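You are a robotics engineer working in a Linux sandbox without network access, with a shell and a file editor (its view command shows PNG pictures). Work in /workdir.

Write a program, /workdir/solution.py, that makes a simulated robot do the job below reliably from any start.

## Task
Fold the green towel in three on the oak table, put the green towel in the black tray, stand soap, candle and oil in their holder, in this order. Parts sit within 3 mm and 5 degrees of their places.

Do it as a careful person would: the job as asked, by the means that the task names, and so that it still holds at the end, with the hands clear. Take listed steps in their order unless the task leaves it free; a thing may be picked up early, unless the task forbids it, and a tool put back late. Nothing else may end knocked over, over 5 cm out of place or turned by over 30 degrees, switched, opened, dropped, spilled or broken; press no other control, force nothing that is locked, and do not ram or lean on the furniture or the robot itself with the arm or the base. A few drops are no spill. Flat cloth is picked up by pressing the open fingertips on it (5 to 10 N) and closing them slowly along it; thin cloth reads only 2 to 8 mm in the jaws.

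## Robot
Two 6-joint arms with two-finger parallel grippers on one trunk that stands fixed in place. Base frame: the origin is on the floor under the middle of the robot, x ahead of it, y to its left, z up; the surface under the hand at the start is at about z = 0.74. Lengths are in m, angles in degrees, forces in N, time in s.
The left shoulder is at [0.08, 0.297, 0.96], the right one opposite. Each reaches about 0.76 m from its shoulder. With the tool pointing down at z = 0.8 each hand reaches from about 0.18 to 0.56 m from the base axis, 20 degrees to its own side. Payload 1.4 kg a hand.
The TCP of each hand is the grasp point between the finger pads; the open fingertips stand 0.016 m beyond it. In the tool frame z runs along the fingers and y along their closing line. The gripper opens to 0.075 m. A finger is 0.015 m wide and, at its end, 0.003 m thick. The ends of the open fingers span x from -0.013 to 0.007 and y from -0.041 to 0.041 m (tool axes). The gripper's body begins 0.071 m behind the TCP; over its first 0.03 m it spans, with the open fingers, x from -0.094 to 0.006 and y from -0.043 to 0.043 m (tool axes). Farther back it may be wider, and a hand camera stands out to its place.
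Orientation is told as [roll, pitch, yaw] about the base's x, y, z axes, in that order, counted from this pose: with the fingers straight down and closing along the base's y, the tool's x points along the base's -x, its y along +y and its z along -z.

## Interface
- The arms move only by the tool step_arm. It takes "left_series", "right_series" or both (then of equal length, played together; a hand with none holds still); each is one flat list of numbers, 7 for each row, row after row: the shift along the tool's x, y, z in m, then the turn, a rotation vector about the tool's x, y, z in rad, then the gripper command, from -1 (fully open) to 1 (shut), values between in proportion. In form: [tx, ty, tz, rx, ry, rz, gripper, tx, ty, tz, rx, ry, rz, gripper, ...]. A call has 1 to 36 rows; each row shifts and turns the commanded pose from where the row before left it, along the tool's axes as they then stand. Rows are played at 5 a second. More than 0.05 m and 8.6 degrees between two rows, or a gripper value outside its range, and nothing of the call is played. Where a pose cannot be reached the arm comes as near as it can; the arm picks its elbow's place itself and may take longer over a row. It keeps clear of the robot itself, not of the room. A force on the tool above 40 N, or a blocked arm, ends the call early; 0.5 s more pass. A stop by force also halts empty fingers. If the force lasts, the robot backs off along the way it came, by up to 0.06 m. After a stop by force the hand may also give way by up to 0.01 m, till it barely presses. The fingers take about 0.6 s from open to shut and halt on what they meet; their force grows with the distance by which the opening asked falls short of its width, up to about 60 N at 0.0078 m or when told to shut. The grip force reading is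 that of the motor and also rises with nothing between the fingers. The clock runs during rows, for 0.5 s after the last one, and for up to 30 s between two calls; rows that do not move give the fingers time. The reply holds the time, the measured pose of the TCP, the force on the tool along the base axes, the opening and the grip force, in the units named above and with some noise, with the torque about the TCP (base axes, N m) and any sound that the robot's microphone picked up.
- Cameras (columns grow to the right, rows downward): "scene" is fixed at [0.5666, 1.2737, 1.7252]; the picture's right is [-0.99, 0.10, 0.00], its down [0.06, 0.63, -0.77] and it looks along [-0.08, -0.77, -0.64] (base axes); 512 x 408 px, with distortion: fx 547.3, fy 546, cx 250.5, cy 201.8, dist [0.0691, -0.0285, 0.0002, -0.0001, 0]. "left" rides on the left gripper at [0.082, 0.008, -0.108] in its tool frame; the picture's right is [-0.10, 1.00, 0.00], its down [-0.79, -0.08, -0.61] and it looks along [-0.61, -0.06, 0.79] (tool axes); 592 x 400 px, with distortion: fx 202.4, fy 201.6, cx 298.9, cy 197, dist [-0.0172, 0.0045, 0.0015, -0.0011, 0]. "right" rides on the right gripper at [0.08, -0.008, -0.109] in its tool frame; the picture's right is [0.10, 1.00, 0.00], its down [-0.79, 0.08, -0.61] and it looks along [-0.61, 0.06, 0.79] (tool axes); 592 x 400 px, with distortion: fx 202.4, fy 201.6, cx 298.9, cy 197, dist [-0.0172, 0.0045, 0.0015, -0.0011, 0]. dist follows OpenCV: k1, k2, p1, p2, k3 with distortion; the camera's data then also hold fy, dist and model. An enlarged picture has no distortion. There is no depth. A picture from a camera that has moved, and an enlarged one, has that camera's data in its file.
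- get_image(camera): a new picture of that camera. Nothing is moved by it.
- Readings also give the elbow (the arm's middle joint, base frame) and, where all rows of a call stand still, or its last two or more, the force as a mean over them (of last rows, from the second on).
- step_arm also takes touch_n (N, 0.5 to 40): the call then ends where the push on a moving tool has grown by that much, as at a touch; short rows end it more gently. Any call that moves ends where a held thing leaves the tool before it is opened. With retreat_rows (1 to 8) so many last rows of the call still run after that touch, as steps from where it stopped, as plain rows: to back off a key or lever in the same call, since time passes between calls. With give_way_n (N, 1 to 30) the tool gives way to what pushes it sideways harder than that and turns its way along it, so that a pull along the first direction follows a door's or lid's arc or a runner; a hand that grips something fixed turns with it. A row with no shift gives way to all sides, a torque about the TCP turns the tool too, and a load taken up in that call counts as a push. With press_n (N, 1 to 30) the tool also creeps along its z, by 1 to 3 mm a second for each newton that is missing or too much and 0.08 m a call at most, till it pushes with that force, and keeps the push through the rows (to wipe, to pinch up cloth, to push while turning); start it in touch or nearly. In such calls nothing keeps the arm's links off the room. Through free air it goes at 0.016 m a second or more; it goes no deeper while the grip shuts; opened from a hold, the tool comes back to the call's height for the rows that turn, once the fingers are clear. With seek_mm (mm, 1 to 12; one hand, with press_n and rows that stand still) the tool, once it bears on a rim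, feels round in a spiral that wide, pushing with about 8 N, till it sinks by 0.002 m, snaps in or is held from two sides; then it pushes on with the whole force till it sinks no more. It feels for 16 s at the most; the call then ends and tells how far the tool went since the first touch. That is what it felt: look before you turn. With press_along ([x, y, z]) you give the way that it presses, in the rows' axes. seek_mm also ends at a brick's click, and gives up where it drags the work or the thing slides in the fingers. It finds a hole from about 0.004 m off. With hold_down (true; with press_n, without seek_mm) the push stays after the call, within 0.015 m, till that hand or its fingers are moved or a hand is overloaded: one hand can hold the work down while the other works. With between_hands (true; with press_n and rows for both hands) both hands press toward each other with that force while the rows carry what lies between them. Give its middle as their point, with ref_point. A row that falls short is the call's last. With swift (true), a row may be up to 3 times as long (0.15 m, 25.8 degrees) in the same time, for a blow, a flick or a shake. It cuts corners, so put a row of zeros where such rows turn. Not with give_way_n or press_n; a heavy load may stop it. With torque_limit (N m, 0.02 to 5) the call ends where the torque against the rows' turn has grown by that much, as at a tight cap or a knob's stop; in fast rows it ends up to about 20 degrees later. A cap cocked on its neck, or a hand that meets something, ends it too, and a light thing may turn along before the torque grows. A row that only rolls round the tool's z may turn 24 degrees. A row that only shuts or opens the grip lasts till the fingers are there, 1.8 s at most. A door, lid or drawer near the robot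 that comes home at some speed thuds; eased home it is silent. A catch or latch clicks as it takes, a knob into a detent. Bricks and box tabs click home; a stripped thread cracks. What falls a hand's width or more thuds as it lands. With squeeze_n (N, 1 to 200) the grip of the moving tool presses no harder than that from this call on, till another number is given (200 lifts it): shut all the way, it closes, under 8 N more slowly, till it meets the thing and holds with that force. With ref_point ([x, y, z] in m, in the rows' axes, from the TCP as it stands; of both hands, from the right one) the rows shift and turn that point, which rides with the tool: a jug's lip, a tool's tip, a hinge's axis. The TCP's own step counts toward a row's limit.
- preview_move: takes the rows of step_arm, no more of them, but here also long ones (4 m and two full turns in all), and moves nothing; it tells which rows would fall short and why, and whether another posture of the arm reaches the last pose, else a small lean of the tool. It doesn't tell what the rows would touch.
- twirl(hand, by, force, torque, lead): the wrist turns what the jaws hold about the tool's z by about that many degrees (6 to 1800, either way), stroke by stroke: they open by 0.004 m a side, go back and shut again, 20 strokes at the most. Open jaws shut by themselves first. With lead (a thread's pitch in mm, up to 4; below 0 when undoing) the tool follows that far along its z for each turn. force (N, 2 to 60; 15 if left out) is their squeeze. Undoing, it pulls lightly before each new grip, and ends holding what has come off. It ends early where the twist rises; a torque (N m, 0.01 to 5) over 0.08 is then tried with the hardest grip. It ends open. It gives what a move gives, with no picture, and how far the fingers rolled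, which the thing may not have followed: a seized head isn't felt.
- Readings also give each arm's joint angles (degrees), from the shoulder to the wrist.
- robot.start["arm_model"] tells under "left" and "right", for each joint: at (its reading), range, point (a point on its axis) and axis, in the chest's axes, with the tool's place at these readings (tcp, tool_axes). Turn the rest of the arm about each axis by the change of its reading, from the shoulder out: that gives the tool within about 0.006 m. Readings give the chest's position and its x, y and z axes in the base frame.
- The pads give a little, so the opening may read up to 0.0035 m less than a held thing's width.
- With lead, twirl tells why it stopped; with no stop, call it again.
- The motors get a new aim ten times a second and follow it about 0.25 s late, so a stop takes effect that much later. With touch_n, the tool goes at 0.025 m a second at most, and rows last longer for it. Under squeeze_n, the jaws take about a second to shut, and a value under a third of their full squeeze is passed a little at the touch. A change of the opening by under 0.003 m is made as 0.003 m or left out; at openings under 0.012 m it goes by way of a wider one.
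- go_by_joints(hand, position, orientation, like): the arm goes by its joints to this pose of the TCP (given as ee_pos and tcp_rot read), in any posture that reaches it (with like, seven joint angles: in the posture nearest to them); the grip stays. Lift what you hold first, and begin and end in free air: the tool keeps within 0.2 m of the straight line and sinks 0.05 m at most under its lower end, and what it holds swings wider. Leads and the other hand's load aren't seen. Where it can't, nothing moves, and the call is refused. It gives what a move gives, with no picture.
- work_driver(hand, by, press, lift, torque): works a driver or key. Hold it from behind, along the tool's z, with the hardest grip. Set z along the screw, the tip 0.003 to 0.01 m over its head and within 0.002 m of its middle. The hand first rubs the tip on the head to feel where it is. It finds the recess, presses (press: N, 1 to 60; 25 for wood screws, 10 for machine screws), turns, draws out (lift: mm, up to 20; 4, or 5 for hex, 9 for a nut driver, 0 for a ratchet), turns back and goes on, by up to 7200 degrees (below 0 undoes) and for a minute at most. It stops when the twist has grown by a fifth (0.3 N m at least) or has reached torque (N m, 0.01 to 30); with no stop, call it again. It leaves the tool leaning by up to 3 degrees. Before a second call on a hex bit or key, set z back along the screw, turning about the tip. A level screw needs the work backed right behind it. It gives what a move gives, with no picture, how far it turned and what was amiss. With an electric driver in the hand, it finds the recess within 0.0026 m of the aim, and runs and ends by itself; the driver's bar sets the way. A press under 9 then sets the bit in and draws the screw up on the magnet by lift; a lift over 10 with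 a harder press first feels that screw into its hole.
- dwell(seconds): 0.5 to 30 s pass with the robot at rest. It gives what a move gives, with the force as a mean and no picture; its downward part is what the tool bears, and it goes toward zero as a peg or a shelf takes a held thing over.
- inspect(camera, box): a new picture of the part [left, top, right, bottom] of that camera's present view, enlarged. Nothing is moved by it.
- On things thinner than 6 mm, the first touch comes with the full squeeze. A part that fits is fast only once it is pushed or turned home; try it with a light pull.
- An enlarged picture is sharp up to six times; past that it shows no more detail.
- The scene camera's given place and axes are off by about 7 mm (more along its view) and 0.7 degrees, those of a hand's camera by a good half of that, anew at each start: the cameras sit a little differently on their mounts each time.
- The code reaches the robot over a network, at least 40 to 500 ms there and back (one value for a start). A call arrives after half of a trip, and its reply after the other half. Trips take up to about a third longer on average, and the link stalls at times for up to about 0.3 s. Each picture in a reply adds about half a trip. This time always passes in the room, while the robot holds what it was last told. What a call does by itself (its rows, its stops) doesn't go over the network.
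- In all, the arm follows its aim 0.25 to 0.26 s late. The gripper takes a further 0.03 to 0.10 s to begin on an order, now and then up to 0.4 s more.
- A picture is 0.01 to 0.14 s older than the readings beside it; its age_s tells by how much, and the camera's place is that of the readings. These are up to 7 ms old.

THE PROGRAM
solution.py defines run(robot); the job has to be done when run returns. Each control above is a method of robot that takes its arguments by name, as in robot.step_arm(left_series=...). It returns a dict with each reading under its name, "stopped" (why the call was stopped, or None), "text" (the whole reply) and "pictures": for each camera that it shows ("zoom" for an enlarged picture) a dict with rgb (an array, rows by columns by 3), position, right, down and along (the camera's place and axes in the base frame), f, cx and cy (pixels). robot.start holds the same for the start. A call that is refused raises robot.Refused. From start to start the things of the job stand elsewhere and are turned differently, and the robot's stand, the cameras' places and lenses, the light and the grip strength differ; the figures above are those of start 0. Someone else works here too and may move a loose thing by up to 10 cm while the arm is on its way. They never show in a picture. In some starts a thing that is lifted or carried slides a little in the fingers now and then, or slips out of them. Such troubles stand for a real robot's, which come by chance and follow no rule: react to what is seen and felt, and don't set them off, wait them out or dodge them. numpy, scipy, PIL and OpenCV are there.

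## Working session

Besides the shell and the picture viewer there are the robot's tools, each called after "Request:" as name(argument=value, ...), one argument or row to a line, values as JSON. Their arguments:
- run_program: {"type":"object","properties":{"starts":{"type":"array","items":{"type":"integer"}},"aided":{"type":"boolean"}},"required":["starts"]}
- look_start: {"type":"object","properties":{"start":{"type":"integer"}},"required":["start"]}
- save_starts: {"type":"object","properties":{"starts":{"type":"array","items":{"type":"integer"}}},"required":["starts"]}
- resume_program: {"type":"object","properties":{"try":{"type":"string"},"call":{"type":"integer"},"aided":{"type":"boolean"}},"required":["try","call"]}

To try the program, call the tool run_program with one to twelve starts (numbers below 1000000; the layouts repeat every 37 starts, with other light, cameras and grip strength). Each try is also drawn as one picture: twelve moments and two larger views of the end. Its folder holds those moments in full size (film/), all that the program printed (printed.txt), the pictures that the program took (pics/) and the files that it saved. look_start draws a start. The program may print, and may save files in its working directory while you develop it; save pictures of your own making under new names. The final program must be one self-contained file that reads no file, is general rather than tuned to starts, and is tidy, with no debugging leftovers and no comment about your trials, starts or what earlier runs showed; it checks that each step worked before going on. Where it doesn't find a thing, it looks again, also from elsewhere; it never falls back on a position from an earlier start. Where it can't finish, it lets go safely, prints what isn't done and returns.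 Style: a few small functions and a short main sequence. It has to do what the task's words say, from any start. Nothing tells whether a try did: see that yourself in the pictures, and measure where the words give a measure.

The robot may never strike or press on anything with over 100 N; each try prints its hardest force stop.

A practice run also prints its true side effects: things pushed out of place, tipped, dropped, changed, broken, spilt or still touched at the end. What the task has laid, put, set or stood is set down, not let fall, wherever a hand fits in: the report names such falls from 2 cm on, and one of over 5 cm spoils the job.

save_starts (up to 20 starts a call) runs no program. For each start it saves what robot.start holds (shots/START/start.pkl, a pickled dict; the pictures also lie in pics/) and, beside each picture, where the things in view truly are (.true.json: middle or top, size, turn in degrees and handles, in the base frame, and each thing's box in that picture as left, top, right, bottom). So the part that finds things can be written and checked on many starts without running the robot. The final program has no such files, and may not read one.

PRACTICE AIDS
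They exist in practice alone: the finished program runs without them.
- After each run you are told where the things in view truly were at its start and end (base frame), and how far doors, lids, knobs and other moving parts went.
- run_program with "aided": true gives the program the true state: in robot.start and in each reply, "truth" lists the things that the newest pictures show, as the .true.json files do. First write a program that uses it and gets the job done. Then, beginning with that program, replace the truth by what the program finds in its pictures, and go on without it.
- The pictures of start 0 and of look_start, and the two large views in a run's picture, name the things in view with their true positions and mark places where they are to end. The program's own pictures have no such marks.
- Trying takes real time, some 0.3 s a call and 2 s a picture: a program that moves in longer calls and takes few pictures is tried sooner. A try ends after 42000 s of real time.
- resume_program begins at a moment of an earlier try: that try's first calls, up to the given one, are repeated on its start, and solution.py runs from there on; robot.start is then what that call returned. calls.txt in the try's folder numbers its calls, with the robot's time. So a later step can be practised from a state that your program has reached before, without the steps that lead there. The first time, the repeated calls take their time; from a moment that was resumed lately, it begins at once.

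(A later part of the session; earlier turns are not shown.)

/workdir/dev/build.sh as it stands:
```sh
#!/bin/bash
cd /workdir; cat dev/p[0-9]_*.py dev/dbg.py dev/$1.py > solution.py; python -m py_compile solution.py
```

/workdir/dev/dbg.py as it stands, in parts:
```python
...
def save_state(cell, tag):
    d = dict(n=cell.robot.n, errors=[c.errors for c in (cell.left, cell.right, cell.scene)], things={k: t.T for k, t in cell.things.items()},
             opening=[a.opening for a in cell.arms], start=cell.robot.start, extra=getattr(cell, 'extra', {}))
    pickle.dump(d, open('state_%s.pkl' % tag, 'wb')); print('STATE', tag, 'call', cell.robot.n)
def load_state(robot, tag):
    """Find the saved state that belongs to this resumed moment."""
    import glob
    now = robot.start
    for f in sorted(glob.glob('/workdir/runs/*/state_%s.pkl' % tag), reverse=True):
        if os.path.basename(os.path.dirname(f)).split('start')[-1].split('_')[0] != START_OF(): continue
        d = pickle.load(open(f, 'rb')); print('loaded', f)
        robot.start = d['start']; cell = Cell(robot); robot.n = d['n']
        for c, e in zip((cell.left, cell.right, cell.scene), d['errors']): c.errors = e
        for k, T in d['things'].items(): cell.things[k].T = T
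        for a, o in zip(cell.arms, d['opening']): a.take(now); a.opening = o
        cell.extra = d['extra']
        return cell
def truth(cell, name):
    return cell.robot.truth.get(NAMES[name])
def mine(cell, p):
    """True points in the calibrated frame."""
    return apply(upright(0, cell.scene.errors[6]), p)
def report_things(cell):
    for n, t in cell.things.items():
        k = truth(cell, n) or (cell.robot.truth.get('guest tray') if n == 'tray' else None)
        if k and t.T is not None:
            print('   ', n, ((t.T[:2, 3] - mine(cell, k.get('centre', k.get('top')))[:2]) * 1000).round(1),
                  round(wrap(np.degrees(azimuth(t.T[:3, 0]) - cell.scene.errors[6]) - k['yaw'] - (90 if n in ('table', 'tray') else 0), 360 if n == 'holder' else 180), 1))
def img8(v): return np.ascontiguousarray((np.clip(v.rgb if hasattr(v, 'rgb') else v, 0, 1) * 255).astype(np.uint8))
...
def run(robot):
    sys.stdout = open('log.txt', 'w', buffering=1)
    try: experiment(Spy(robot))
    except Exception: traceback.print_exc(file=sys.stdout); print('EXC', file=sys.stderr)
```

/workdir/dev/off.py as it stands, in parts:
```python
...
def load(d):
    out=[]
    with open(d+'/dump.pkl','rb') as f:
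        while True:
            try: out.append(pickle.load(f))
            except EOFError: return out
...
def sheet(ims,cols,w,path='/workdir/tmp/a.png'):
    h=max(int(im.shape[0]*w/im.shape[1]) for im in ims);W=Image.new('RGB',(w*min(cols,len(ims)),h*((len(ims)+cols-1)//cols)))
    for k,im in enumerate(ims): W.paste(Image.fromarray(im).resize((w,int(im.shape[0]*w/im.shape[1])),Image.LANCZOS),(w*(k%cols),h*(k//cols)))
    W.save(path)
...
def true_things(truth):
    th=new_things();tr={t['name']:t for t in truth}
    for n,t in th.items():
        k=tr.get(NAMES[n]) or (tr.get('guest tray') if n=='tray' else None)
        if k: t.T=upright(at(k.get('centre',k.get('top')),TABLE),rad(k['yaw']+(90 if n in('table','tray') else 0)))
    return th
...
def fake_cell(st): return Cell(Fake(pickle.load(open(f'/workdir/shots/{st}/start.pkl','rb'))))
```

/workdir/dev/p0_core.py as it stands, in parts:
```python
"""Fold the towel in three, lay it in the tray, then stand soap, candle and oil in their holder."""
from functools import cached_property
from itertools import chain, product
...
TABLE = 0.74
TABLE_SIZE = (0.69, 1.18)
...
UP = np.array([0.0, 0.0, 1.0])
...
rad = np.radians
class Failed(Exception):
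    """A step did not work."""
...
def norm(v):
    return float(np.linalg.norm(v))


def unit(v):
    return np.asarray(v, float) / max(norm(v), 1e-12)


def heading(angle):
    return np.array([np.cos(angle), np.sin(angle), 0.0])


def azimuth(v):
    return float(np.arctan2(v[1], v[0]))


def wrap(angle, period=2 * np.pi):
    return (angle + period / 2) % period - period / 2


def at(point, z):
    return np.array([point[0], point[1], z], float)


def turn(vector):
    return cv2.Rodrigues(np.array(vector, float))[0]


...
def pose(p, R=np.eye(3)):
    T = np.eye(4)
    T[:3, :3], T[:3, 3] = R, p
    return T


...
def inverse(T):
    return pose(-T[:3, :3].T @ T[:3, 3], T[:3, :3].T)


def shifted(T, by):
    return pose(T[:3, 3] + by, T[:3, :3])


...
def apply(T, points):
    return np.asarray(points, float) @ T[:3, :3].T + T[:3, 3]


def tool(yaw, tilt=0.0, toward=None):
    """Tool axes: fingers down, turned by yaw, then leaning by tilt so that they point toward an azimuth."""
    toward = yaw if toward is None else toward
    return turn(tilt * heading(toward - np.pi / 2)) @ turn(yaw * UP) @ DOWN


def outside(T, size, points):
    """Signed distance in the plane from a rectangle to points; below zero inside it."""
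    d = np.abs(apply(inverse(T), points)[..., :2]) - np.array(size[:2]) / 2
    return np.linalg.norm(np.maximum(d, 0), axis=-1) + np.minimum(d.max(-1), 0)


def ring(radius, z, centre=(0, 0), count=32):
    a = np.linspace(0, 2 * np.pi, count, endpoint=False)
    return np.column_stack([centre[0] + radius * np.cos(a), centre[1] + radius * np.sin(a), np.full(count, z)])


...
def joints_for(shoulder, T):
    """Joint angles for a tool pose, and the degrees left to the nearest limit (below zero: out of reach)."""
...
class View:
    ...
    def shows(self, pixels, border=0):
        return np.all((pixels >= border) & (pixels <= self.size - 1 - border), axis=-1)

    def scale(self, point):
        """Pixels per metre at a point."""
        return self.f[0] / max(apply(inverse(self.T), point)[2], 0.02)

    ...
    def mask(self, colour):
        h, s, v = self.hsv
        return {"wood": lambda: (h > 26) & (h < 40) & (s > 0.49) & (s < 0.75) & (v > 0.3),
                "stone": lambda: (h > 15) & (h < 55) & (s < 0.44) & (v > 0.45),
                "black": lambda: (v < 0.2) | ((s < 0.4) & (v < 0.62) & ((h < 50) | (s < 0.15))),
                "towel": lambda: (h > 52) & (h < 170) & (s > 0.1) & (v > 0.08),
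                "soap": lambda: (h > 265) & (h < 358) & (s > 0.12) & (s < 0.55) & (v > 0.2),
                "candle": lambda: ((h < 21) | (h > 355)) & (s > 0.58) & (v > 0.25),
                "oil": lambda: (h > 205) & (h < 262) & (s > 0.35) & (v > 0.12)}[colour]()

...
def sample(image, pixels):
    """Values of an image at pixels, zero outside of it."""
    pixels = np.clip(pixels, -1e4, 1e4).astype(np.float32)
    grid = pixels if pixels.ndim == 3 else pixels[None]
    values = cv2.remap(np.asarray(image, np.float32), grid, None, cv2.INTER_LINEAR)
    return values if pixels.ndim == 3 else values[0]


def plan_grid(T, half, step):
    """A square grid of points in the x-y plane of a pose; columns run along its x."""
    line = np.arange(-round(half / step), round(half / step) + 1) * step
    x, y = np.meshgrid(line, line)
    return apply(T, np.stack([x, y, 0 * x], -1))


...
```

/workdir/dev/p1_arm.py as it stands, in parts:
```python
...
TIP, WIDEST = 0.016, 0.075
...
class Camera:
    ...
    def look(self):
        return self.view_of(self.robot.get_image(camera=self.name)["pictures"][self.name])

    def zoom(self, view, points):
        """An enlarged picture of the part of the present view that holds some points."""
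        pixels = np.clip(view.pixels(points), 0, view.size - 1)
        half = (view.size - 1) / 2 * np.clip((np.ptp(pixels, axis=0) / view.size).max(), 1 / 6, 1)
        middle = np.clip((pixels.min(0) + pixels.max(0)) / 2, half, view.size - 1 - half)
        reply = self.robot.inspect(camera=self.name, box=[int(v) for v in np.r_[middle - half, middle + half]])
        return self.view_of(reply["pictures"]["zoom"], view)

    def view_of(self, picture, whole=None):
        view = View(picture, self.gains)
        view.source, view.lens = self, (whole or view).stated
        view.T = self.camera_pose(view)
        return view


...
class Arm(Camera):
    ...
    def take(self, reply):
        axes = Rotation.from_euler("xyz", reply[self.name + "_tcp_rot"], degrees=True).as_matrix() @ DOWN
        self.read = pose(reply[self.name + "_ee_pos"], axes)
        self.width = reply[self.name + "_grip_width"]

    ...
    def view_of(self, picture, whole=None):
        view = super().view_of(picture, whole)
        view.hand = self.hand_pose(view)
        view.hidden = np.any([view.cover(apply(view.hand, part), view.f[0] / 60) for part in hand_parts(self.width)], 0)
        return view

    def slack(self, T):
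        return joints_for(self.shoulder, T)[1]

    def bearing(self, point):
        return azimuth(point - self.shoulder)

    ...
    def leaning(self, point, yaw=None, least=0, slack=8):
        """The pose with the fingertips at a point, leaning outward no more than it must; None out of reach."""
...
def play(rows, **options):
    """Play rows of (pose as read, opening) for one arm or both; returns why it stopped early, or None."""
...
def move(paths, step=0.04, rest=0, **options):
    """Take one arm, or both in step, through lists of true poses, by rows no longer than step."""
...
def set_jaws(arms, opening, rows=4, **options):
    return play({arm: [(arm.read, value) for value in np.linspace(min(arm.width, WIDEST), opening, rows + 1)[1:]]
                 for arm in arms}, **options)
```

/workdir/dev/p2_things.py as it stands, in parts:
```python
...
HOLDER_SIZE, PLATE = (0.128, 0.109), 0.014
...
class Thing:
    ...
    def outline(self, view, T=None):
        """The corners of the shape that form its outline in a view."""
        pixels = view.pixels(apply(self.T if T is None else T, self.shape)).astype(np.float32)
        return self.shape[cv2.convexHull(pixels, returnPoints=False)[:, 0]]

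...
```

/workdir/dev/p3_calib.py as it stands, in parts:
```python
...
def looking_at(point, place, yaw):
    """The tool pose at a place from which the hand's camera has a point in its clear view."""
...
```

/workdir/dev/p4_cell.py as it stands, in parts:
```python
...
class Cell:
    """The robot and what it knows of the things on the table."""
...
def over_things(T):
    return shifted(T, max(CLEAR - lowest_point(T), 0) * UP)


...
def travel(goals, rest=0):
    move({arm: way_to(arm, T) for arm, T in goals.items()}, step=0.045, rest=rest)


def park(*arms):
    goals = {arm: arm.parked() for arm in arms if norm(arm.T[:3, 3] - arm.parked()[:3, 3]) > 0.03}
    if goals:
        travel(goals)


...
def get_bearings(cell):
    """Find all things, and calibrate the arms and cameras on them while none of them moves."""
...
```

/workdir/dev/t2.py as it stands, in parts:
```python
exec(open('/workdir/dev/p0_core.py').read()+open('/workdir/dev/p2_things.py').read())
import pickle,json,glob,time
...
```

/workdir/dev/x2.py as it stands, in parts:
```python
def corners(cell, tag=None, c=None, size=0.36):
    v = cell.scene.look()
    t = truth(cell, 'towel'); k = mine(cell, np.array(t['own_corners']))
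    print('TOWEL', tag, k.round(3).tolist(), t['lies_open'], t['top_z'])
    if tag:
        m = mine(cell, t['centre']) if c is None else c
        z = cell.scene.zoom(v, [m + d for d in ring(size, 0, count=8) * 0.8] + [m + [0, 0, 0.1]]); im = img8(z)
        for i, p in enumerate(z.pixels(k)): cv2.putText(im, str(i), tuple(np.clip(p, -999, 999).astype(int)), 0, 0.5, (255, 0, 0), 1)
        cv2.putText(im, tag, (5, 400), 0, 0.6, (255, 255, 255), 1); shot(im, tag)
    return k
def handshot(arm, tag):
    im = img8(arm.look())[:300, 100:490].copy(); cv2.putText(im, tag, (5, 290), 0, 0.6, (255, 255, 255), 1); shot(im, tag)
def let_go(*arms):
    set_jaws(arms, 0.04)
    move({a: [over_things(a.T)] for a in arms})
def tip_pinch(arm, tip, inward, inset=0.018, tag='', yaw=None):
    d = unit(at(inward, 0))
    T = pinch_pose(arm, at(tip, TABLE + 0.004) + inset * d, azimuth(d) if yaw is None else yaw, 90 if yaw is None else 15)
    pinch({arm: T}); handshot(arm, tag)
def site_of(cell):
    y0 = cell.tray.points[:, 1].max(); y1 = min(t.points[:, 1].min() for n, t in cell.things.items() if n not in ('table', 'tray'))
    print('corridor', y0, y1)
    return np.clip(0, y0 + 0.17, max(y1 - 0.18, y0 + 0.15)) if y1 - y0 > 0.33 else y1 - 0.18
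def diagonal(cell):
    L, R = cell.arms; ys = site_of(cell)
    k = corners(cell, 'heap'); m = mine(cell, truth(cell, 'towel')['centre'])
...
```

View /workdir/tmp/a.png

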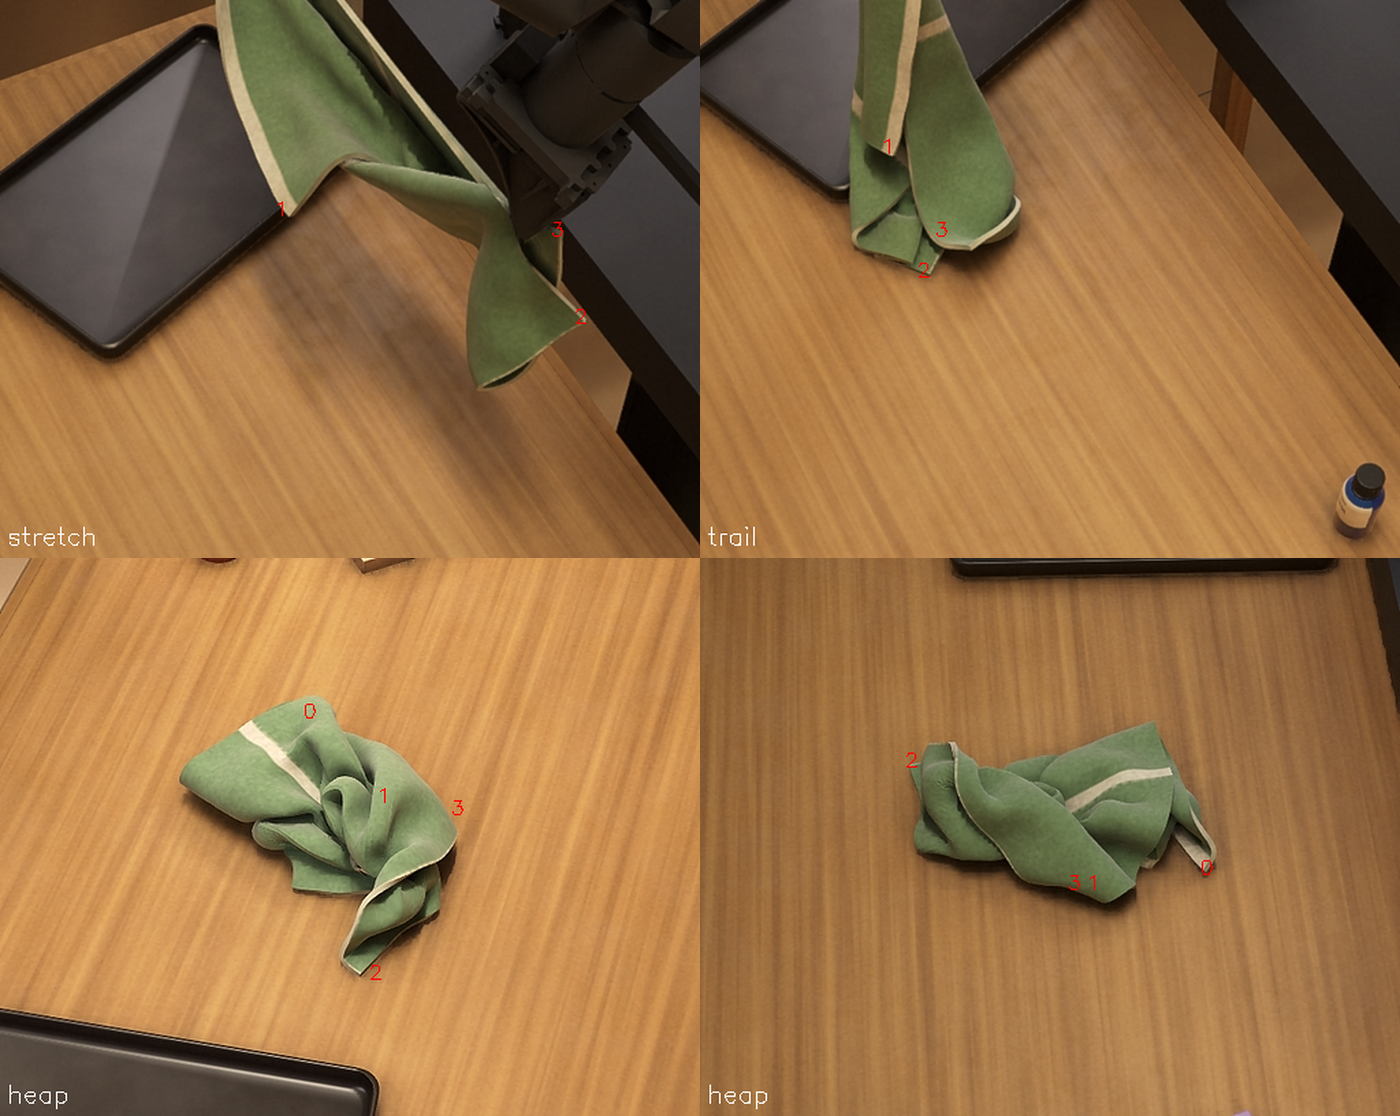

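```bash
cd /workdir && cat > dev/t11.py <<'E'
exec(open('/workdir/dev/off.py').read())
c=fake_cell(0);L,R=c.arms
print('holder: tilt needed for (radial, z)')
for r in (0.25,0.3,0.35,0.4,0.45,0.5,0.55,0.6):
    row=[]
    for z in np.arange(1.2,1.62,0.04):
        p=L.shoulder*[1,1,0]+[r,0,z]
        ok=[t for t in range(0,170,2) if L.slack(pose(p,tool(0,rad(t)))@pose(-TIP*UP))>=8]
        row.append('%3d-%3d'%(ok[0],ok[-1]) if ok else '   -   ')
    print(r,' '.join(row))
print(np.arange(1.2,1.62,0.04))
for r in (0.3,0.35,0.4,0.45,0.5,0.55,0.6,0.65,0.7):
    row=[]
    for z in np.arange(0.8,1.22,0.04):
        p=L.shoulder*[1,1,0]+[r,0,z]
        ok=[t for t in range(0,170,2) if L.slack(pose(p,tool(0,rad(t)))@pose(-TIP*UP))>=8]
        row.append('%3d-%3d'%(ok[0],ok[-1]) if ok else '   -   ')
    print(r,' '.join(row))
print(np.arange(0.8,1.22,0.04))
E
python dev/t11.py
```

```text
holder: tilt needed for (radial, z)
0.25  48- 80  56- 86  62- 94  70-104  76-154  86-158  94-162 104-166 112-168 122-168 132-168
0.3  46- 92  54-100  60-134  68-144  76-150  86-154  94-158 104-164 112-168 122-168 132-168
0.35  46-116  54-128  60-136  70-142  78-146  86-152  96-156 104-162 114-168 124-168 134-168
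0.4  48-124  54-130  64-134  72-140  80-144  90-150  98-156 106-162 116-168 126-168 140-168
0.45  52-124  60-128  68-134  76-138  84-144  92-150 100-156 110-162 120-168 132-168    -   
0.5  58-124  66-128  72-134  80-140  88-144  96-150 106-158 116-168 128-168 150-152    -   
0.55  64-126  72-130  78-136  86-142  94-148 102-154 112-168 124-164    -       -       -   
0.6  72-128  78-134  86-138  94-146 102-154 112-162 124-154    -       -       -       -   
[1.2  1.24 1.28 1.32 1.36 1.4  1.44 1.48 1.52 1.56 1.6 ]
0.3   0- 34   0- 38   0- 44   0- 50   0- 58   6- 68  14- 74  24- 78  32- 82  38- 86  46- 92
0.35   0- 44   0- 48   0- 52   0- 58   2- 64  10- 72  16- 80  24- 88  32- 96  38-106  46-116
0.4   0- 58   0- 60   0- 62   0- 68   6- 72  12- 80  20- 86  26- 94  34-104  40-114  48-124
0.45   0- 72   0- 76   2- 80   8- 82  12- 86  18- 92  24-100  30-108  36-114  44-118  52-124
0.5   6- 76   8- 80  12- 84  16- 90  20- 94  24- 98  30-104  36-108  44-114  50-118  58-124
0.55  18- 82  20- 84  22- 88  26- 92  30- 96  34-102  40-106  46-110  52-116  58-120  64-126
0.6  28- 88  30- 90  32- 94  36- 96  40-100  44-104  48-108  54-114  60-118  66-122  72-128
0.65  40- 94  42- 96  44- 98  46-102  50-106  54-110  58-114  62-118  68-122  74-128  80-132
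0.7  52-104  54-106  56-108  58-110  60-112  64-116  68-120  74-126  78-130  84-138  92-146
[0.8  0.84 0.88 0.92 0.96 1.   1.04 1.08 1.12 1.16 1.2 ]
```

```bash
cd /workdir && python - <<'E'
s=open('dev/dbg.py').read()
s=s.replace("d = dict(n=cell.robot.n,","d = dict(n=cell.robot.n, read=[a.read[:3, 3] for a in cell.arms], first=cell.scene.first,")
s=s.replace("""        if os.path.basename(os.path.dirname(f)).split('start')[-1].split('_')[0] != START_OF(): continue
        d = pickle.load(open(f, 'rb')); print('loaded', f)
""","""        d = pickle.load(open(f, 'rb'))
        if 'read' not in d or max(norm(p - now[a + '_ee_pos']) for p, a in zip(d['read'], ('left', 'right'))) > 0.0006: continue
        print('loaded', f)
""")
s+='''def corners(cell, tag=None, c=None, size=0.36):
    v = cell.scene.look()
    t = truth(cell, 'towel')
    k = mine(cell, np.array(t['own_corners'])) if t else np.zeros((0, 3))
    if t: print('TOWEL', tag, k.round(3).tolist(), t['lies_open'], t['top_z'])
    if tag:
        m = mine(cell, t['centre']) if c is None else np.array(c)
        z = cell.scene.zoom(v, [m + d for d in ring(size, 0, count=8) * 0.8] + [m + [0, 0, 0.1]]); im = img8(z)
        for i, p in enumerate(z.pixels(k)): cv2.putText(im, str(i), tuple(np.clip(p, -999, 999).astype(int)), 0, 0.5, (255, 0, 0), 1)
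        shot(im, tag)
    return k
def handshot(arm, tag):
    shot(img8(arm.look())[:300, 100:490].copy(), tag)
def show_plan(cell, plan, tag, marks=()):
    """Top view: robot at the bottom, its left on the left."""
    v = plan.views[-1]; im = img8(sample(v.rgb, v.pixels(plan.grid)))
    cv2.drawContours(im, cv2.findContours(plan.mask.astype(np.uint8), cv2.RETR_LIST, cv2.CHAIN_APPROX_NONE)[0], -1, (0, 0, 255), 1)
    px = lambda p: tuple(int(round(a)) for a in plan.cell_of(p))
    for tip in plan.tips: cv2.line(im, px(tip.point), px(tip.point + 0.03 * tip.inward), (0, 255, 255), 1)
    for p in marks: cv2.circle(im, px(p), 7, (255, 255, 255), 1)
    t = truth(cell, 'towel')
    if t:
        for i, p in enumerate(mine(cell, np.array(t['own_corners']))): cv2.circle(im, px(p), 2, (255, 0, 0) if p[2] < 0.76 else (255, 0, 255), -1)
    shot(np.ascontiguousarray(im.transpose(1, 0, 2)[::-1, ::-1]), tag)
'''
open('dev/dbg.py','w').write(s)
E
cat > dev/p5_towel.py <<'E'


# ---------------------------------------------------------------- seeing cloth

LENGTH, WIDTH = 0.5, 0.3
GRAIN = 0.002
Tip = namedtuple("Tip", "point inward bluntness")


def disc(radius):
    line = np.arange(-int(radius), int(radius) + 1)
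    return (np.hypot(*np.meshgrid(line, line)) <= radius).astype(np.uint8)


def hidden_by_arms(cell, view):
    image = view.hidden.astype(np.uint8)
    for arm in cell.arms:
        balls = arm.balls(arm.T)[:10 if arm is view.source else None]
        for ball in balls[apply(inverse(view.T), balls[:, :3])[:, 2] > 0.1]:
            middle = np.clip(view.pixels(ball[:3]), -1e4, 1e4).astype(int).tolist()
            cv2.circle(image, middle, int(ball[3] * view.scale(ball[:3])), 1, -1)
    return image


class Plan:
    """The towel seen from above: the part of the table that is covered by it in every view that shows that part."""

    def __init__(self, cell, views, middle, half=0.4):
        self.views, self.T = views, pose(at(middle, TABLE + 0.004))
        self.grid = plan_grid(self.T, half, GRAIN)
        green, cream, bare = np.zeros((3, *self.grid.shape[:2]), bool)
        for view in views:
            pixels = view.pixels(self.grid)
            shown = view.shows(pixels, 1) & (sample(hidden_by_arms(cell, view), pixels) < 0.5)
            is_green, is_cream = (sample(view.mask(colour), pixels) > 0.5 for colour in ("towel", "hem"))
            green, cream = green | shown & is_green, cream | shown & is_cream
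            bare |= shown & ~is_green & ~is_cream
        self.unseen = ~(green | cream | bare)
        green &= outside(cell.table.T, TABLE_SIZE, self.grid) < 0.005
        cream &= (outside(cell.holder.T, HOLDER_SIZE, self.grid) > 0.005) & (cv2.dilate(green.astype(np.uint8), disc(11)) > 0)
        cloth = cv2.morphologyEx(((green | cream) & ~bare).astype(np.uint8), cv2.MORPH_CLOSE, disc(2))
        loops = cv2.findContours(cv2.morphologyEx(cloth, cv2.MORPH_OPEN, disc(1)), cv2.RETR_EXTERNAL, cv2.CHAIN_APPROX_NONE)[0]
        self.loop = max(loops, key=cv2.contourArea)[:, 0] if loops else np.zeros((1, 2), np.int32)
        self.mask = cv2.fillPoly(0 * cloth, [self.loop], 1) > 0
        self.area = self.mask.sum() * GRAIN ** 2
        self.outline = self.grid[tuple(self.loop.T[::-1])]

    def cell_of(self, point):
        return (np.asarray(point) - self.grid[0, 0])[..., :2] / GRAIN

    @cached_property
    def tips(self):
        """The points of the outline that stick out, the sharpest first."""
        kernel, places = disc(0.03 / GRAIN), tuple(self.loop.T[::-1])
        offsets = np.meshgrid(*[np.arange(len(kernel)) - len(kernel) // 2] * 2)
        share, dx, dy = (cv2.filter2D((self.mask | self.unseen).astype(np.float32), -1, kernel * weight / kernel.sum())[places]
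                         for weight in (1, *offsets))
        tips = []
        for i in np.argsort(share):
            if share[i] < 0.4 and all(norm(self.outline[i] - tip.point) > 0.04 for tip in tips):
                tips.append(Tip(self.outline[i], unit([dx[i], dy[i], 0]), float(share[i])))
        return tips


def look_down(cell, arm, point, height=0.3, toward=None):
    """Take a hand over a point of the table, short of it, and look at it."""
    toward = arm.bearing(point) if toward is None else toward
    for back in np.arange(0.0, 0.4, 0.02):
        T = looking_at(at(point, TABLE), at(point, TABLE + height) - back * heading(toward), toward)
        if arm.slack(T) > 8:
            travel({arm: T}, rest=1)
            return arm.look()
    raise Failed(f"the {arm.name} hand cannot look at the towel")


# ---------------------------------------------------------------- handling cloth

PAD = np.array([-0.003, 0.0, TIP])


def yaw_of(T):
    """How far a tool is turned about its own axis, counted as if it pointed straight down."""
    axis = np.cross(T[:3, 2], -UP)
    return azimuth(-turn(unit(axis) * np.arccos(np.clip(-T[2, 2], -1, 1))) @ T[:3, 0])


def carry(routes, yaws=None, step=0.035, rest=0):
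    """Lead the fingertips of one hand, or of both in step, through lists of points; the hands lean as they must."""
    paths = {}
    for arm, route in routes.items():
        route = [arm.tip] + list(route)
        points = np.vstack([np.linspace(a, b, 7)[1:] for a, b in zip(route, route[1:])])
        start = wrap(yaw_of(arm.T) - arm.bearing(arm.tip))
        end = start if yaws is None else wrap(yaws[arm] - arm.bearing(points[-1]))
        turns = np.interp(np.arange(len(points)), [-1, min(11, len(points) - 1)], [start, end])
        paths[arm] = [arm.leaning(point, arm.bearing(point) + np.clip(twist, -1.85, 1.85)) for point, twist in zip(points, turns)]
        if any(T is None for T in paths[arm]):
            raise Failed(f"the {arm.name} hand cannot reach along its way")
    move(paths, step=step, rest=rest)


def pinch_pose(arm, point, yaw, leeway=0):
    """A pose with both fingertips level on a point, turned about as asked; None if there is none in reach."""
    choices = []
    for twist, flip, tilt in product(range(-leeway, leeway + 1, 15), (0, np.pi), range(-36, 37, 4)):
        T = pose(point, tool(yaw + flip + rad(twist), rad(tilt))) @ pose(-PAD)
        if arm.slack(T) > 8:
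            choices.append((abs(tilt) + abs(twist) / 4 + abs(joints_for(arm.shoulder, T)[0][5]), T))
    return min(choices, key=lambda entry: entry[0])[1] if choices else None


def pinch(arms_poses, opening=0.045, force=7):
    """Press the open fingertips on the cloth and close them slowly along it."""
    for arm in arms_poses:
        arm.opening = opening
    travel({arm: shifted(T, 0.03 * UP) for arm, T in arms_poses.items()})
    move({arm: [shifted(T, 0.006 * UP)] for arm, T in arms_poses.items()}, step=0.012, rest=1)
    openings = [opening] * 5 + list(np.linspace(opening, 0, 10)[1:]) + [0, 0]
    for arm in arms_poses:
        play({arm: [(arm.read @ pose([0.0006 * (i % 2 == 0), 0, 0]), value) for i, value in enumerate(openings)]}, press_n=force)
        arm.opening = 0


def let_go(*arms):
    set_jaws(arms, 0.04)
    move({arm: [over_things(arm.T)] for arm in arms})
E
python - <<'E'
s=open('/workdir/dev/p0_core.py').read()
s=s.replace("from functools","from collections import namedtuple\nfrom functools")
s=s.replace('''                "soap": lambda: (h > 265)''','''                "hem": lambda: (h > 20) & (h <= 52) & (s > 0.1) & (s < 0.46) & (v > 0.3),
                "soap": lambda: (h > 265)''')
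open('/workdir/dev/p0_core.py','w').write(s)
E
cat > dev/x3.py <<'E'
def tip_pose(arm, tip, inset=0.018):
    return pinch_pose(arm, tip.point + inset * tip.inward, azimuth(tip.inward), 90)
def site_of(cell):
    y0 = cell.tray.points[:, 1].max(); y1 = min(t.points[:, 1].min() for n, t in cell.things.items() if n not in ('table', 'tray'))
    print('corridor', y0, y1)
    return np.clip(0, y0 + 0.17, max(y1 - 0.18, y0 + 0.15)) if y1 - y0 > 0.33 else y1 - 0.18
def pick_heap(cell):
    L, R = cell.arms
    scene = cell.scene.look(); plan = Plan(cell, [scene], cell.table.T[:3, 3], 0.6); m = plan.grid[plan.mask].mean(0)
    plan = Plan(cell, [cell.scene.zoom(scene, m + ring(0.25, 0)), look_down(cell, R, m)], m, 0.25)
    tip = min((t for t in plan.tips if tip_pose(R, t) is not None), key=lambda t: t.bluntness + 0.5 * (1 + tip_pose(R, t)[2, 2]))
    show_plan(cell, plan, 'heap', [tip.point])
    pinch({R: tip_pose(R, tip)})
    return m
def trail(cell, m, x, y0):
    L, R = cell.arms
    carry({R: [R.tip + 0.06 * UP, at(m, 1.0), at(m, 1.2), [x, y0, 1.38]]}, rest=2)
    corners(cell, 'hang', [x, y0, 1.0], 0.4)
    carry({R: [[x, y0 - 0.02, 1.32], [x, y0 - 0.16, 1.1], [x, y0 - 0.3, 0.93]]})
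    look_down(cell, L, [x, y0, 0], 0.27)
    first = None
    for i in range(6):
        plan = Plan(cell, [L.look()], [x, y0 - 0.1, 0], 0.25)
        far = plan.outline[np.argmax(plan.outline[:, 1])]
        print('far', far, 'chord', norm(far - R.tip)); first = far if first is None else first
        if i == 0: show_plan(cell, plan, 'trail0', [far])
        if far[1] < first[1] - 0.025: break
        carry({R: [[x, y0 - 0.37 - 0.07 * i, 0.9]]}, rest=1)
    tip = max(plan.tips, key=lambda t: t.point[1])
    show_plan(cell, plan, 'trail', [tip.point]); corners(cell)
    return tip
def stretch(cell, tip, ys):
    L, R = cell.arms
    pinch({L: tip_pose(L, tip)}); span = norm(L.tip - R.tip); print('span', span)
    a = np.array([0.3, ys + 0.13, 1.1])
    carry({L: [L.tip + 0.04 * UP, a], R: [R.tip, a - [0, span - 0.03, 0]]}, rest=2)
    for i in range(12):
        r = cell.robot.step_arm(left_series=[*(L.read[:3, :3].T @ [0, 0.007, 0]), 0, 0, 0, 1] + [0, 0, 0, 0, 0, 0, 1] * 2, right_series=[*(R.read[:3, :3].T @ [0, -0.007, 0]), 0, 0, 0, 1] + [0, 0, 0, 0, 0, 0, 1] * 2)
        L.take(r); R.take(r); pull = (r['right_ft_force'][1] - r['left_ft_force'][1]) / 2
        print('span %.3f pull %.1f' % (norm(L.tip - R.tip), pull))
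        if pull > 11: break
    span = norm(L.tip - R.tip) - 0.025
    corners(cell, 'stretch', [0.33, ys - 0.1, 0.92], 0.4)
    way = [(0.3, 1.08), (0.33, 1.0), (0.45, 0.88), (0.55, 0.82), (0.6, 0.785)]
    carry({L: [[x, a[1], z] for x, z in way], R: [[x, a[1] - span, z] for x, z in way]}, step=0.025)
    let_go(R)
    plan = Plan(cell, [look_down(cell, R, [0.38, ys - 0.03, 0], 0.27)], [0.45, ys - 0.1, 0], 0.35)
    for t in plan.tips: print('tip', t.point, round(norm(t.point - L.tip), 3), round(t.bluntness, 2))
    tip = min(plan.tips, key=lambda t: abs(norm(t.point - L.tip) - 0.28))
    show_plan(cell, plan, 'flaps', [tip.point]); corners(cell)
    return tip
def first_fold(cell, tip, ys):
    L, R = cell.arms
    pinch({R: tip_pose(R, tip)})
    w = 0.13
    carry({L: [L.tip + 0.05 * UP, [0.42, ys + w, 1.0], [0.3, ys + w, 1.29]], R: [R.tip + 0.05 * UP, [0.36, ys - w, 1.0], [0.3, ys - w, 1.29]]}, rest=3)
    corners(cell, 'hang2', [0.33, ys, 1.0], 0.4)
    way = [(0.27, 1.25), (0.33, 1.16), (0.45, 1.03), (0.56, 0.92)]
    carry({a: [[x, ys + a.side * w, z] for x, z in way] for a in cell.arms}, step=0.025)
    corners(cell)
    way = [(0.6, 0.89), (0.53, 0.86), (0.47, 0.80), (0.44, 0.765)]
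    carry({a: [[x, ys + a.side * w, z] for x, z in way] for a in cell.arms}, step=0.02)
    let_go(L, R); park(L, R)
    corners(cell, 'fold1', [0.42, ys, 0.74], 0.3)
def experiment(robot):
    cell = Cell(robot)
    get_bearings(cell); report_things(cell); save_state(cell, 'cal')
    ys = site_of(cell)
    tip = trail(cell, pick_heap(cell), 0.42, ys + 0.06)
    first_fold(cell, stretch(cell, tip, ys), ys)
E
dev/build.sh x3 && cat > dev/t12.py <<'E'
exec(open('/workdir/dev/off.py').read());exec(open('/workdir/dev/dbg.py').read().split('def run(')[0]);exec('def corners'+open('/workdir/dev/dbg.py').read().split('def corners')[1])
ims=[]
def shot(im,tag): ims.append(im)
for st in (12,19,24,26,3,16,32,15):
    c=fake_cell(st); f=sorted(glob.glob(f'shots/{st}/pics/*scene*.true.json'))[0]; tr=json.load(open(f)); tr=tr if isinstance(tr,list) else tr['things']
    for n,t in true_things(tr).items(): c.things[n].T=t.T
    if c.table.T is None: c.table.T=pose([0.55,0,TABLE])
    c.robot.truth={t['name']:t for t in tr}
    v=c.scene.view_of(c.robot.start['pictures']['scene']); t=time.time(); p=Plan(c,[v],c.table.T[:3,3],0.6); m=p.grid[p.mask].mean(0); p=Plan(c,[v],m,0.25); show_plan(c,p,''); print(time.time()-t,p.area)
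sheet(ims,4,350)
E
python dev/t12.py
```

```text
0.1739368438720703 0.032344
0.1404125690460205 0.025616
0.14804458618164062 0.030972
0.15488862991333008 0.037891999999999995
0.1530745029449463 0.038252
0.1567239761352539 0.0234
0.1432328224182129 0.030723999999999998
0.12942814826965332 0.031224
```

View /workdir/tmp/a.png

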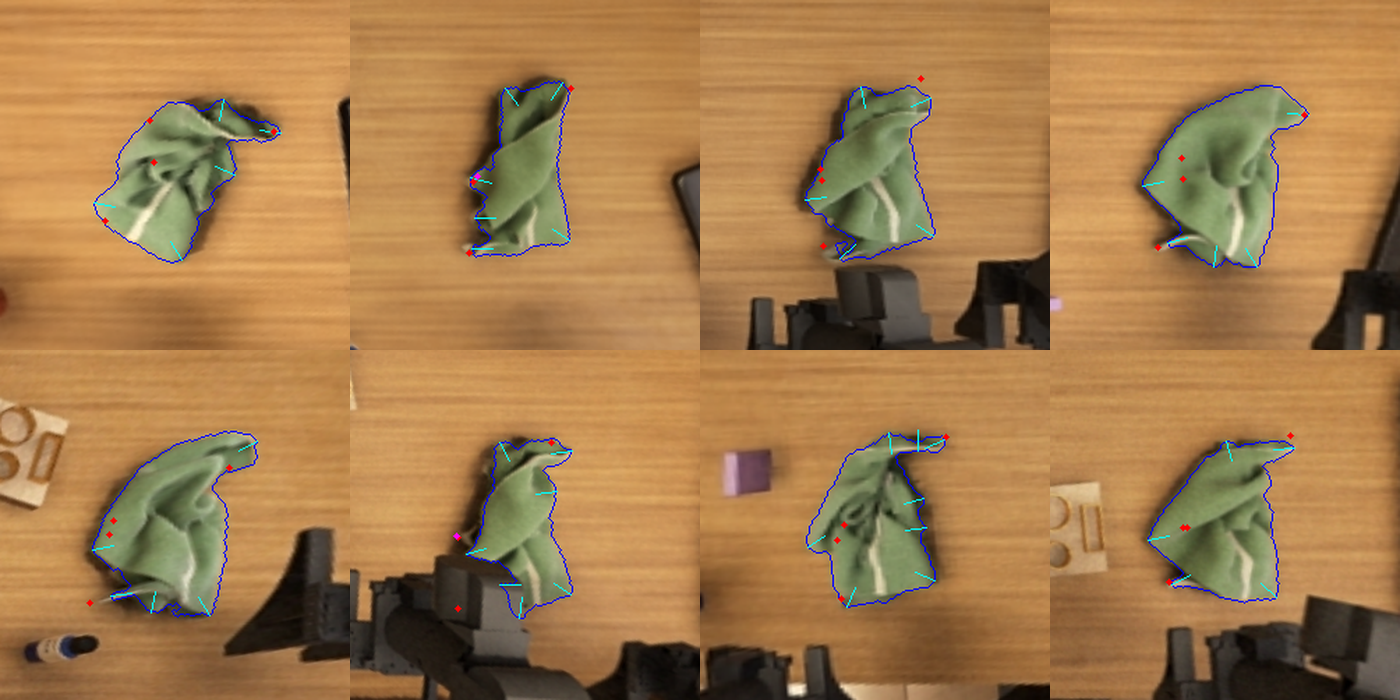

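Request:
run_program(
  starts=[12,19,24,26,3,16],
  aided=true,
)

```text
start 12: the program ran to its end; ended at 222 s after 112 calls; force stops 0; side effects: none; picture: runs/014_start12/film.png
truly, at the start (base frame, m): green towel middle [0.524, -0.047, 0.769], its own corners [[0.459, 0.063, 0.743], [0.543, -0.007, 0.743], [0.587, -0.179, 0.743], [0.603, -0.001, 0.744]], 19% lying open; oak table top [0.535, -0.08, 0.74], turned 90.0 degrees; guest tray top [0.466, -0.406, 0.745], turned -83.0 degrees; stone holder middle [0.476, 0.332, 0.755], turned -138.0 degrees; guest soap middle [0.291, 0.345, 0.77], turned 80.0 degrees; votive candle middle [0.333, 0.243, 0.767], turned -171.0 degrees; bath oil middle [0.349, 0.348, 0.782], turned 150.0 degrees
truly, at the end (base frame, m): green towel middle [0.542, -0.016, 0.757], its own corners [[0.582, 0.13, 0.747], [0.479, 0.126, 0.762], [0.431, -0.135, 0.744], [0.525, -0.091, 0.743]], 29% lying open; oak table top [0.535, -0.08, 0.74], turned 90.0 degrees; guest tray top [0.466, -0.406, 0.745], turned -83.0 degrees; stone holder middle [0.476, 0.332, 0.755], turned -138.0 degrees; guest soap middle [0.291, 0.345, 0.77], turned 80.0 degrees; votive candle middle [0.333, 0.243, 0.767], turned -171.0 degrees; bath oil middle [0.349, 0.348, 0.782], turned 150.0 degrees

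start 19: the program ran to its end; ended at 213 s after 113 calls; force stops 0; side effects: none; picture: runs/014_start19/film.png
truly, at the start (base frame, m): green towel middle [0.542, 0.024, 0.771], its own corners [[0.433, 0.098, 0.744], [0.535, 0.091, 0.743], [0.67, -0.049, 0.743], [0.543, 0.086, 0.761]], 18% lying open; oak table top [0.535, 0.02, 0.74], turned 90.0 degrees; guest tray top [0.411, -0.373, 0.745], turned -69.0 degrees; stone holder middle [0.498, 0.36, 0.755], turned 26.0 degrees; guest soap middle [0.306, 0.487, 0.77], turned 32.0 degrees; votive candle middle [0.403, 0.526, 0.767], turned 161.0 degrees; bath oil middle [0.297, 0.278, 0.782], turned 68.0 degrees
truly, at the end (base frame, m): green towel middle [0.513, -0.008, 0.754], its own corners [[0.451, -0.146, 0.794], [0.429, -0.203, 0.75], [0.612, 0.157, 0.75], [0.439, 0.171, 0.748]], 38% lying open; oak table top [0.535, 0.02, 0.74], turned 90.0 degrees; guest tray top [0.411, -0.373, 0.745], turned -69.0 degrees; stone holder middle [0.498, 0.36, 0.755], turned 26.0 degrees; guest soap middle [0.306, 0.487, 0.77], turned 32.0 degrees; votive candle middle [0.403, 0.526, 0.767], turned 161.0 degrees; bath oil middle [0.297, 0.278, 0.782], turned 68.0 degrees

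start 24: the program ran to its end; ended at 201 s after 116 calls; force stops 0; side effects: none; picture: runs/014_start24/film.png
truly, at the start (base frame, m): green towel middle [0.46, 0.047, 0.766], its own corners [[0.345, 0.109, 0.748], [0.44, 0.112, 0.743], [0.586, -0.03, 0.743], [0.456, 0.113, 0.747]], 20% lying open; oak table top [0.485, 0.07, 0.74], turned 90.0 degrees; guest tray top [0.352, -0.344, 0.745], turned -95.0 degrees; stone holder middle [0.45, 0.545, 0.755], turned 66.0 degrees; guest soap middle [0.367, 0.377, 0.77], turned -162.0 degrees; votive candle middle [0.289, 0.521, 0.767], turned 123.0 degrees; bath oil middle [0.2, 0.476, 0.782], turned 176.0 degrees; black tray middle [0.352, -0.344, 0.751], turned -95.0 degrees
truly, at the end (base frame, m): green towel middle [0.457, 0.047, 0.752], its own corners [[0.276, -0.067, 0.743], [0.335, 0.118, 0.743], [0.436, 0.176, 0.743], [0.398, -0.053, 0.755]], 41% lying open; oak table top [0.485, 0.07, 0.74], turned 90.0 degrees; guest tray top [0.352, -0.344, 0.745], turned -95.0 degrees; stone holder middle [0.45, 0.545, 0.755], turned 66.0 degrees; guest soap middle [0.367, 0.377, 0.77], turned -162.0 degrees; votive candle middle [0.289, 0.521, 0.767], turned 123.0 degrees; bath oil middle [0.2, 0.476, 0.782], turned 176.0 degrees

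start 26: the program ran to its end; ended at 176 s after 108 calls; force stops 0; side effects: guest towel is still touched; picture: runs/014_start26/film.png
truly, at the start (base frame, m): green towel middle [0.476, -0.023, 0.763], its own corners [[0.377, 0.067, 0.749], [0.475, 0.031, 0.744], [0.567, -0.144, 0.743], [0.505, 0.032, 0.743]], 25% lying open; oak table top [0.485, -0.03, 0.74], turned 90.0 degrees; guest tray top [0.454, -0.39, 0.745], turned -109.0 degrees; stone holder middle [0.53, 0.456, 0.755], turned 40.0 degrees; guest soap middle [0.304, 0.257, 0.77], turned 95.0 degrees; votive candle middle [0.456, 0.267, 0.767], turned 12.0 degrees; bath oil middle [0.391, 0.318, 0.782], turned 170.0 degrees; black pebble middle [0.309, 0.831, 0.748], turned -93.0 degrees
truly, at the end (base frame, m): green towel middle [0.576, -0.104, 0.762], its own corners [[0.596, -0.394, 0.763], [0.612, -0.111, 0.754], [0.569, 0.15, 0.863], [0.433, 0.005, 0.748]], 42% lying open; oak table top [0.485, -0.03, 0.74], turned 90.0 degrees; guest tray top [0.454, -0.39, 0.745], turned -109.0 degrees; stone holder middle [0.53, 0.456, 0.755], turned 40.0 degrees; guest soap middle [0.304, 0.257, 0.77], turned 95.0 degrees; votive candle middle [0.456, 0.267, 0.767], turned 12.0 degrees; bath oil middle [0.391, 0.318, 0.782], turned 170.0 degrees; black tray middle [0.454, -0.39, 0.751], turned -109.0 degrees
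EXC

start 3: the program ran to its end; ended at 128 s after 75 calls; force stops 0; side effects: guest towel is still touched; picture: runs/014_start3/film.png
truly, at the start (base frame, m): green towel middle [0.495, 0.007, 0.765], its own corners [[0.396, 0.096, 0.749], [0.494, 0.068, 0.743], [0.59, -0.105, 0.757], [0.513, 0.061, 0.745]], 22% lying open; oak table top [0.585, -0.03, 0.74], turned 90.0 degrees; guest tray top [0.56, -0.461, 0.745], turned -98.0 degrees; stone holder middle [0.607, 0.215, 0.755], turned 162.0 degrees; guest soap middle [0.36, 0.471, 0.77], turned -100.0 degrees; votive candle middle [0.47, 0.422, 0.767], turned 140.0 degrees; bath oil middle [0.326, 0.18, 0.782], turned 167.0 degrees
truly, at the end (base frame, m): green towel middle [0.419, -0.452, 0.808], its own corners [[0.46, -0.444, 0.881], [0.398, -0.408, 0.767], [0.442, -0.259, 0.743], [0.392, -0.374, 0.784]], 21% lying open; oak table top [0.585, -0.03, 0.74], turned 90.0 degrees; guest tray top [0.56, -0.461, 0.745], turned -98.0 degrees; stone holder middle [0.607, 0.215, 0.755], turned 162.0 degrees; guest soap middle [0.36, 0.471, 0.77], turned -100.0 degrees; votive candle middle [0.47, 0.422, 0.767], turned 140.0 degrees; bath oil middle [0.326, 0.18, 0.782], turned 167.0 degrees; black tray middle [0.56, -0.461, 0.751], turned -98.0 degrees
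EXC

start 16: the program ran to its end; ended at 227 s after 112 calls; force stops 0; side effects: none; picture: runs/014_start16/film.png
truly, at the start (base frame, m): green towel middle [0.402, -0.013, 0.768], its own corners [[0.291, 0.049, 0.747], [0.392, 0.048, 0.742], [0.529, -0.086, 0.743], [0.395, 0.051, 0.764]], 18% lying open; guest tray top [0.415, -0.427, 0.745], turned -93.0 degrees; stone holder middle [0.621, 0.27, 0.755], turned 11.0 degrees; guest soap middle [0.254, 0.446, 0.77], turned -29.0 degrees; votive candle middle [0.433, 0.455, 0.767], turned -173.0 degrees; bath oil middle [0.279, 0.336, 0.782], turned -2.0 degrees
truly, at the end (base frame, m): green towel middle [0.501, -0.066, 0.761], its own corners [[0.544, -0.138, 0.752], [0.469, -0.092, 0.779], [0.43, 0.144, 0.743], [0.496, -0.06, 0.743]], 25% lying open; oak table top [0.485, -0.03, 0.74], turned 90.0 degrees; guest tray top [0.415, -0.427, 0.745], turned -93.0 degrees; stone holder middle [0.621, 0.27, 0.755], turned 11.0 degrees; guest soap middle [0.254, 0.446, 0.77], turned -29.0 degrees; votive candle middle [0.433, 0.455, 0.767], turned -173.0 degrees; bath oil middle [0.279, 0.336, 0.782], turned -2.0 degrees
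```

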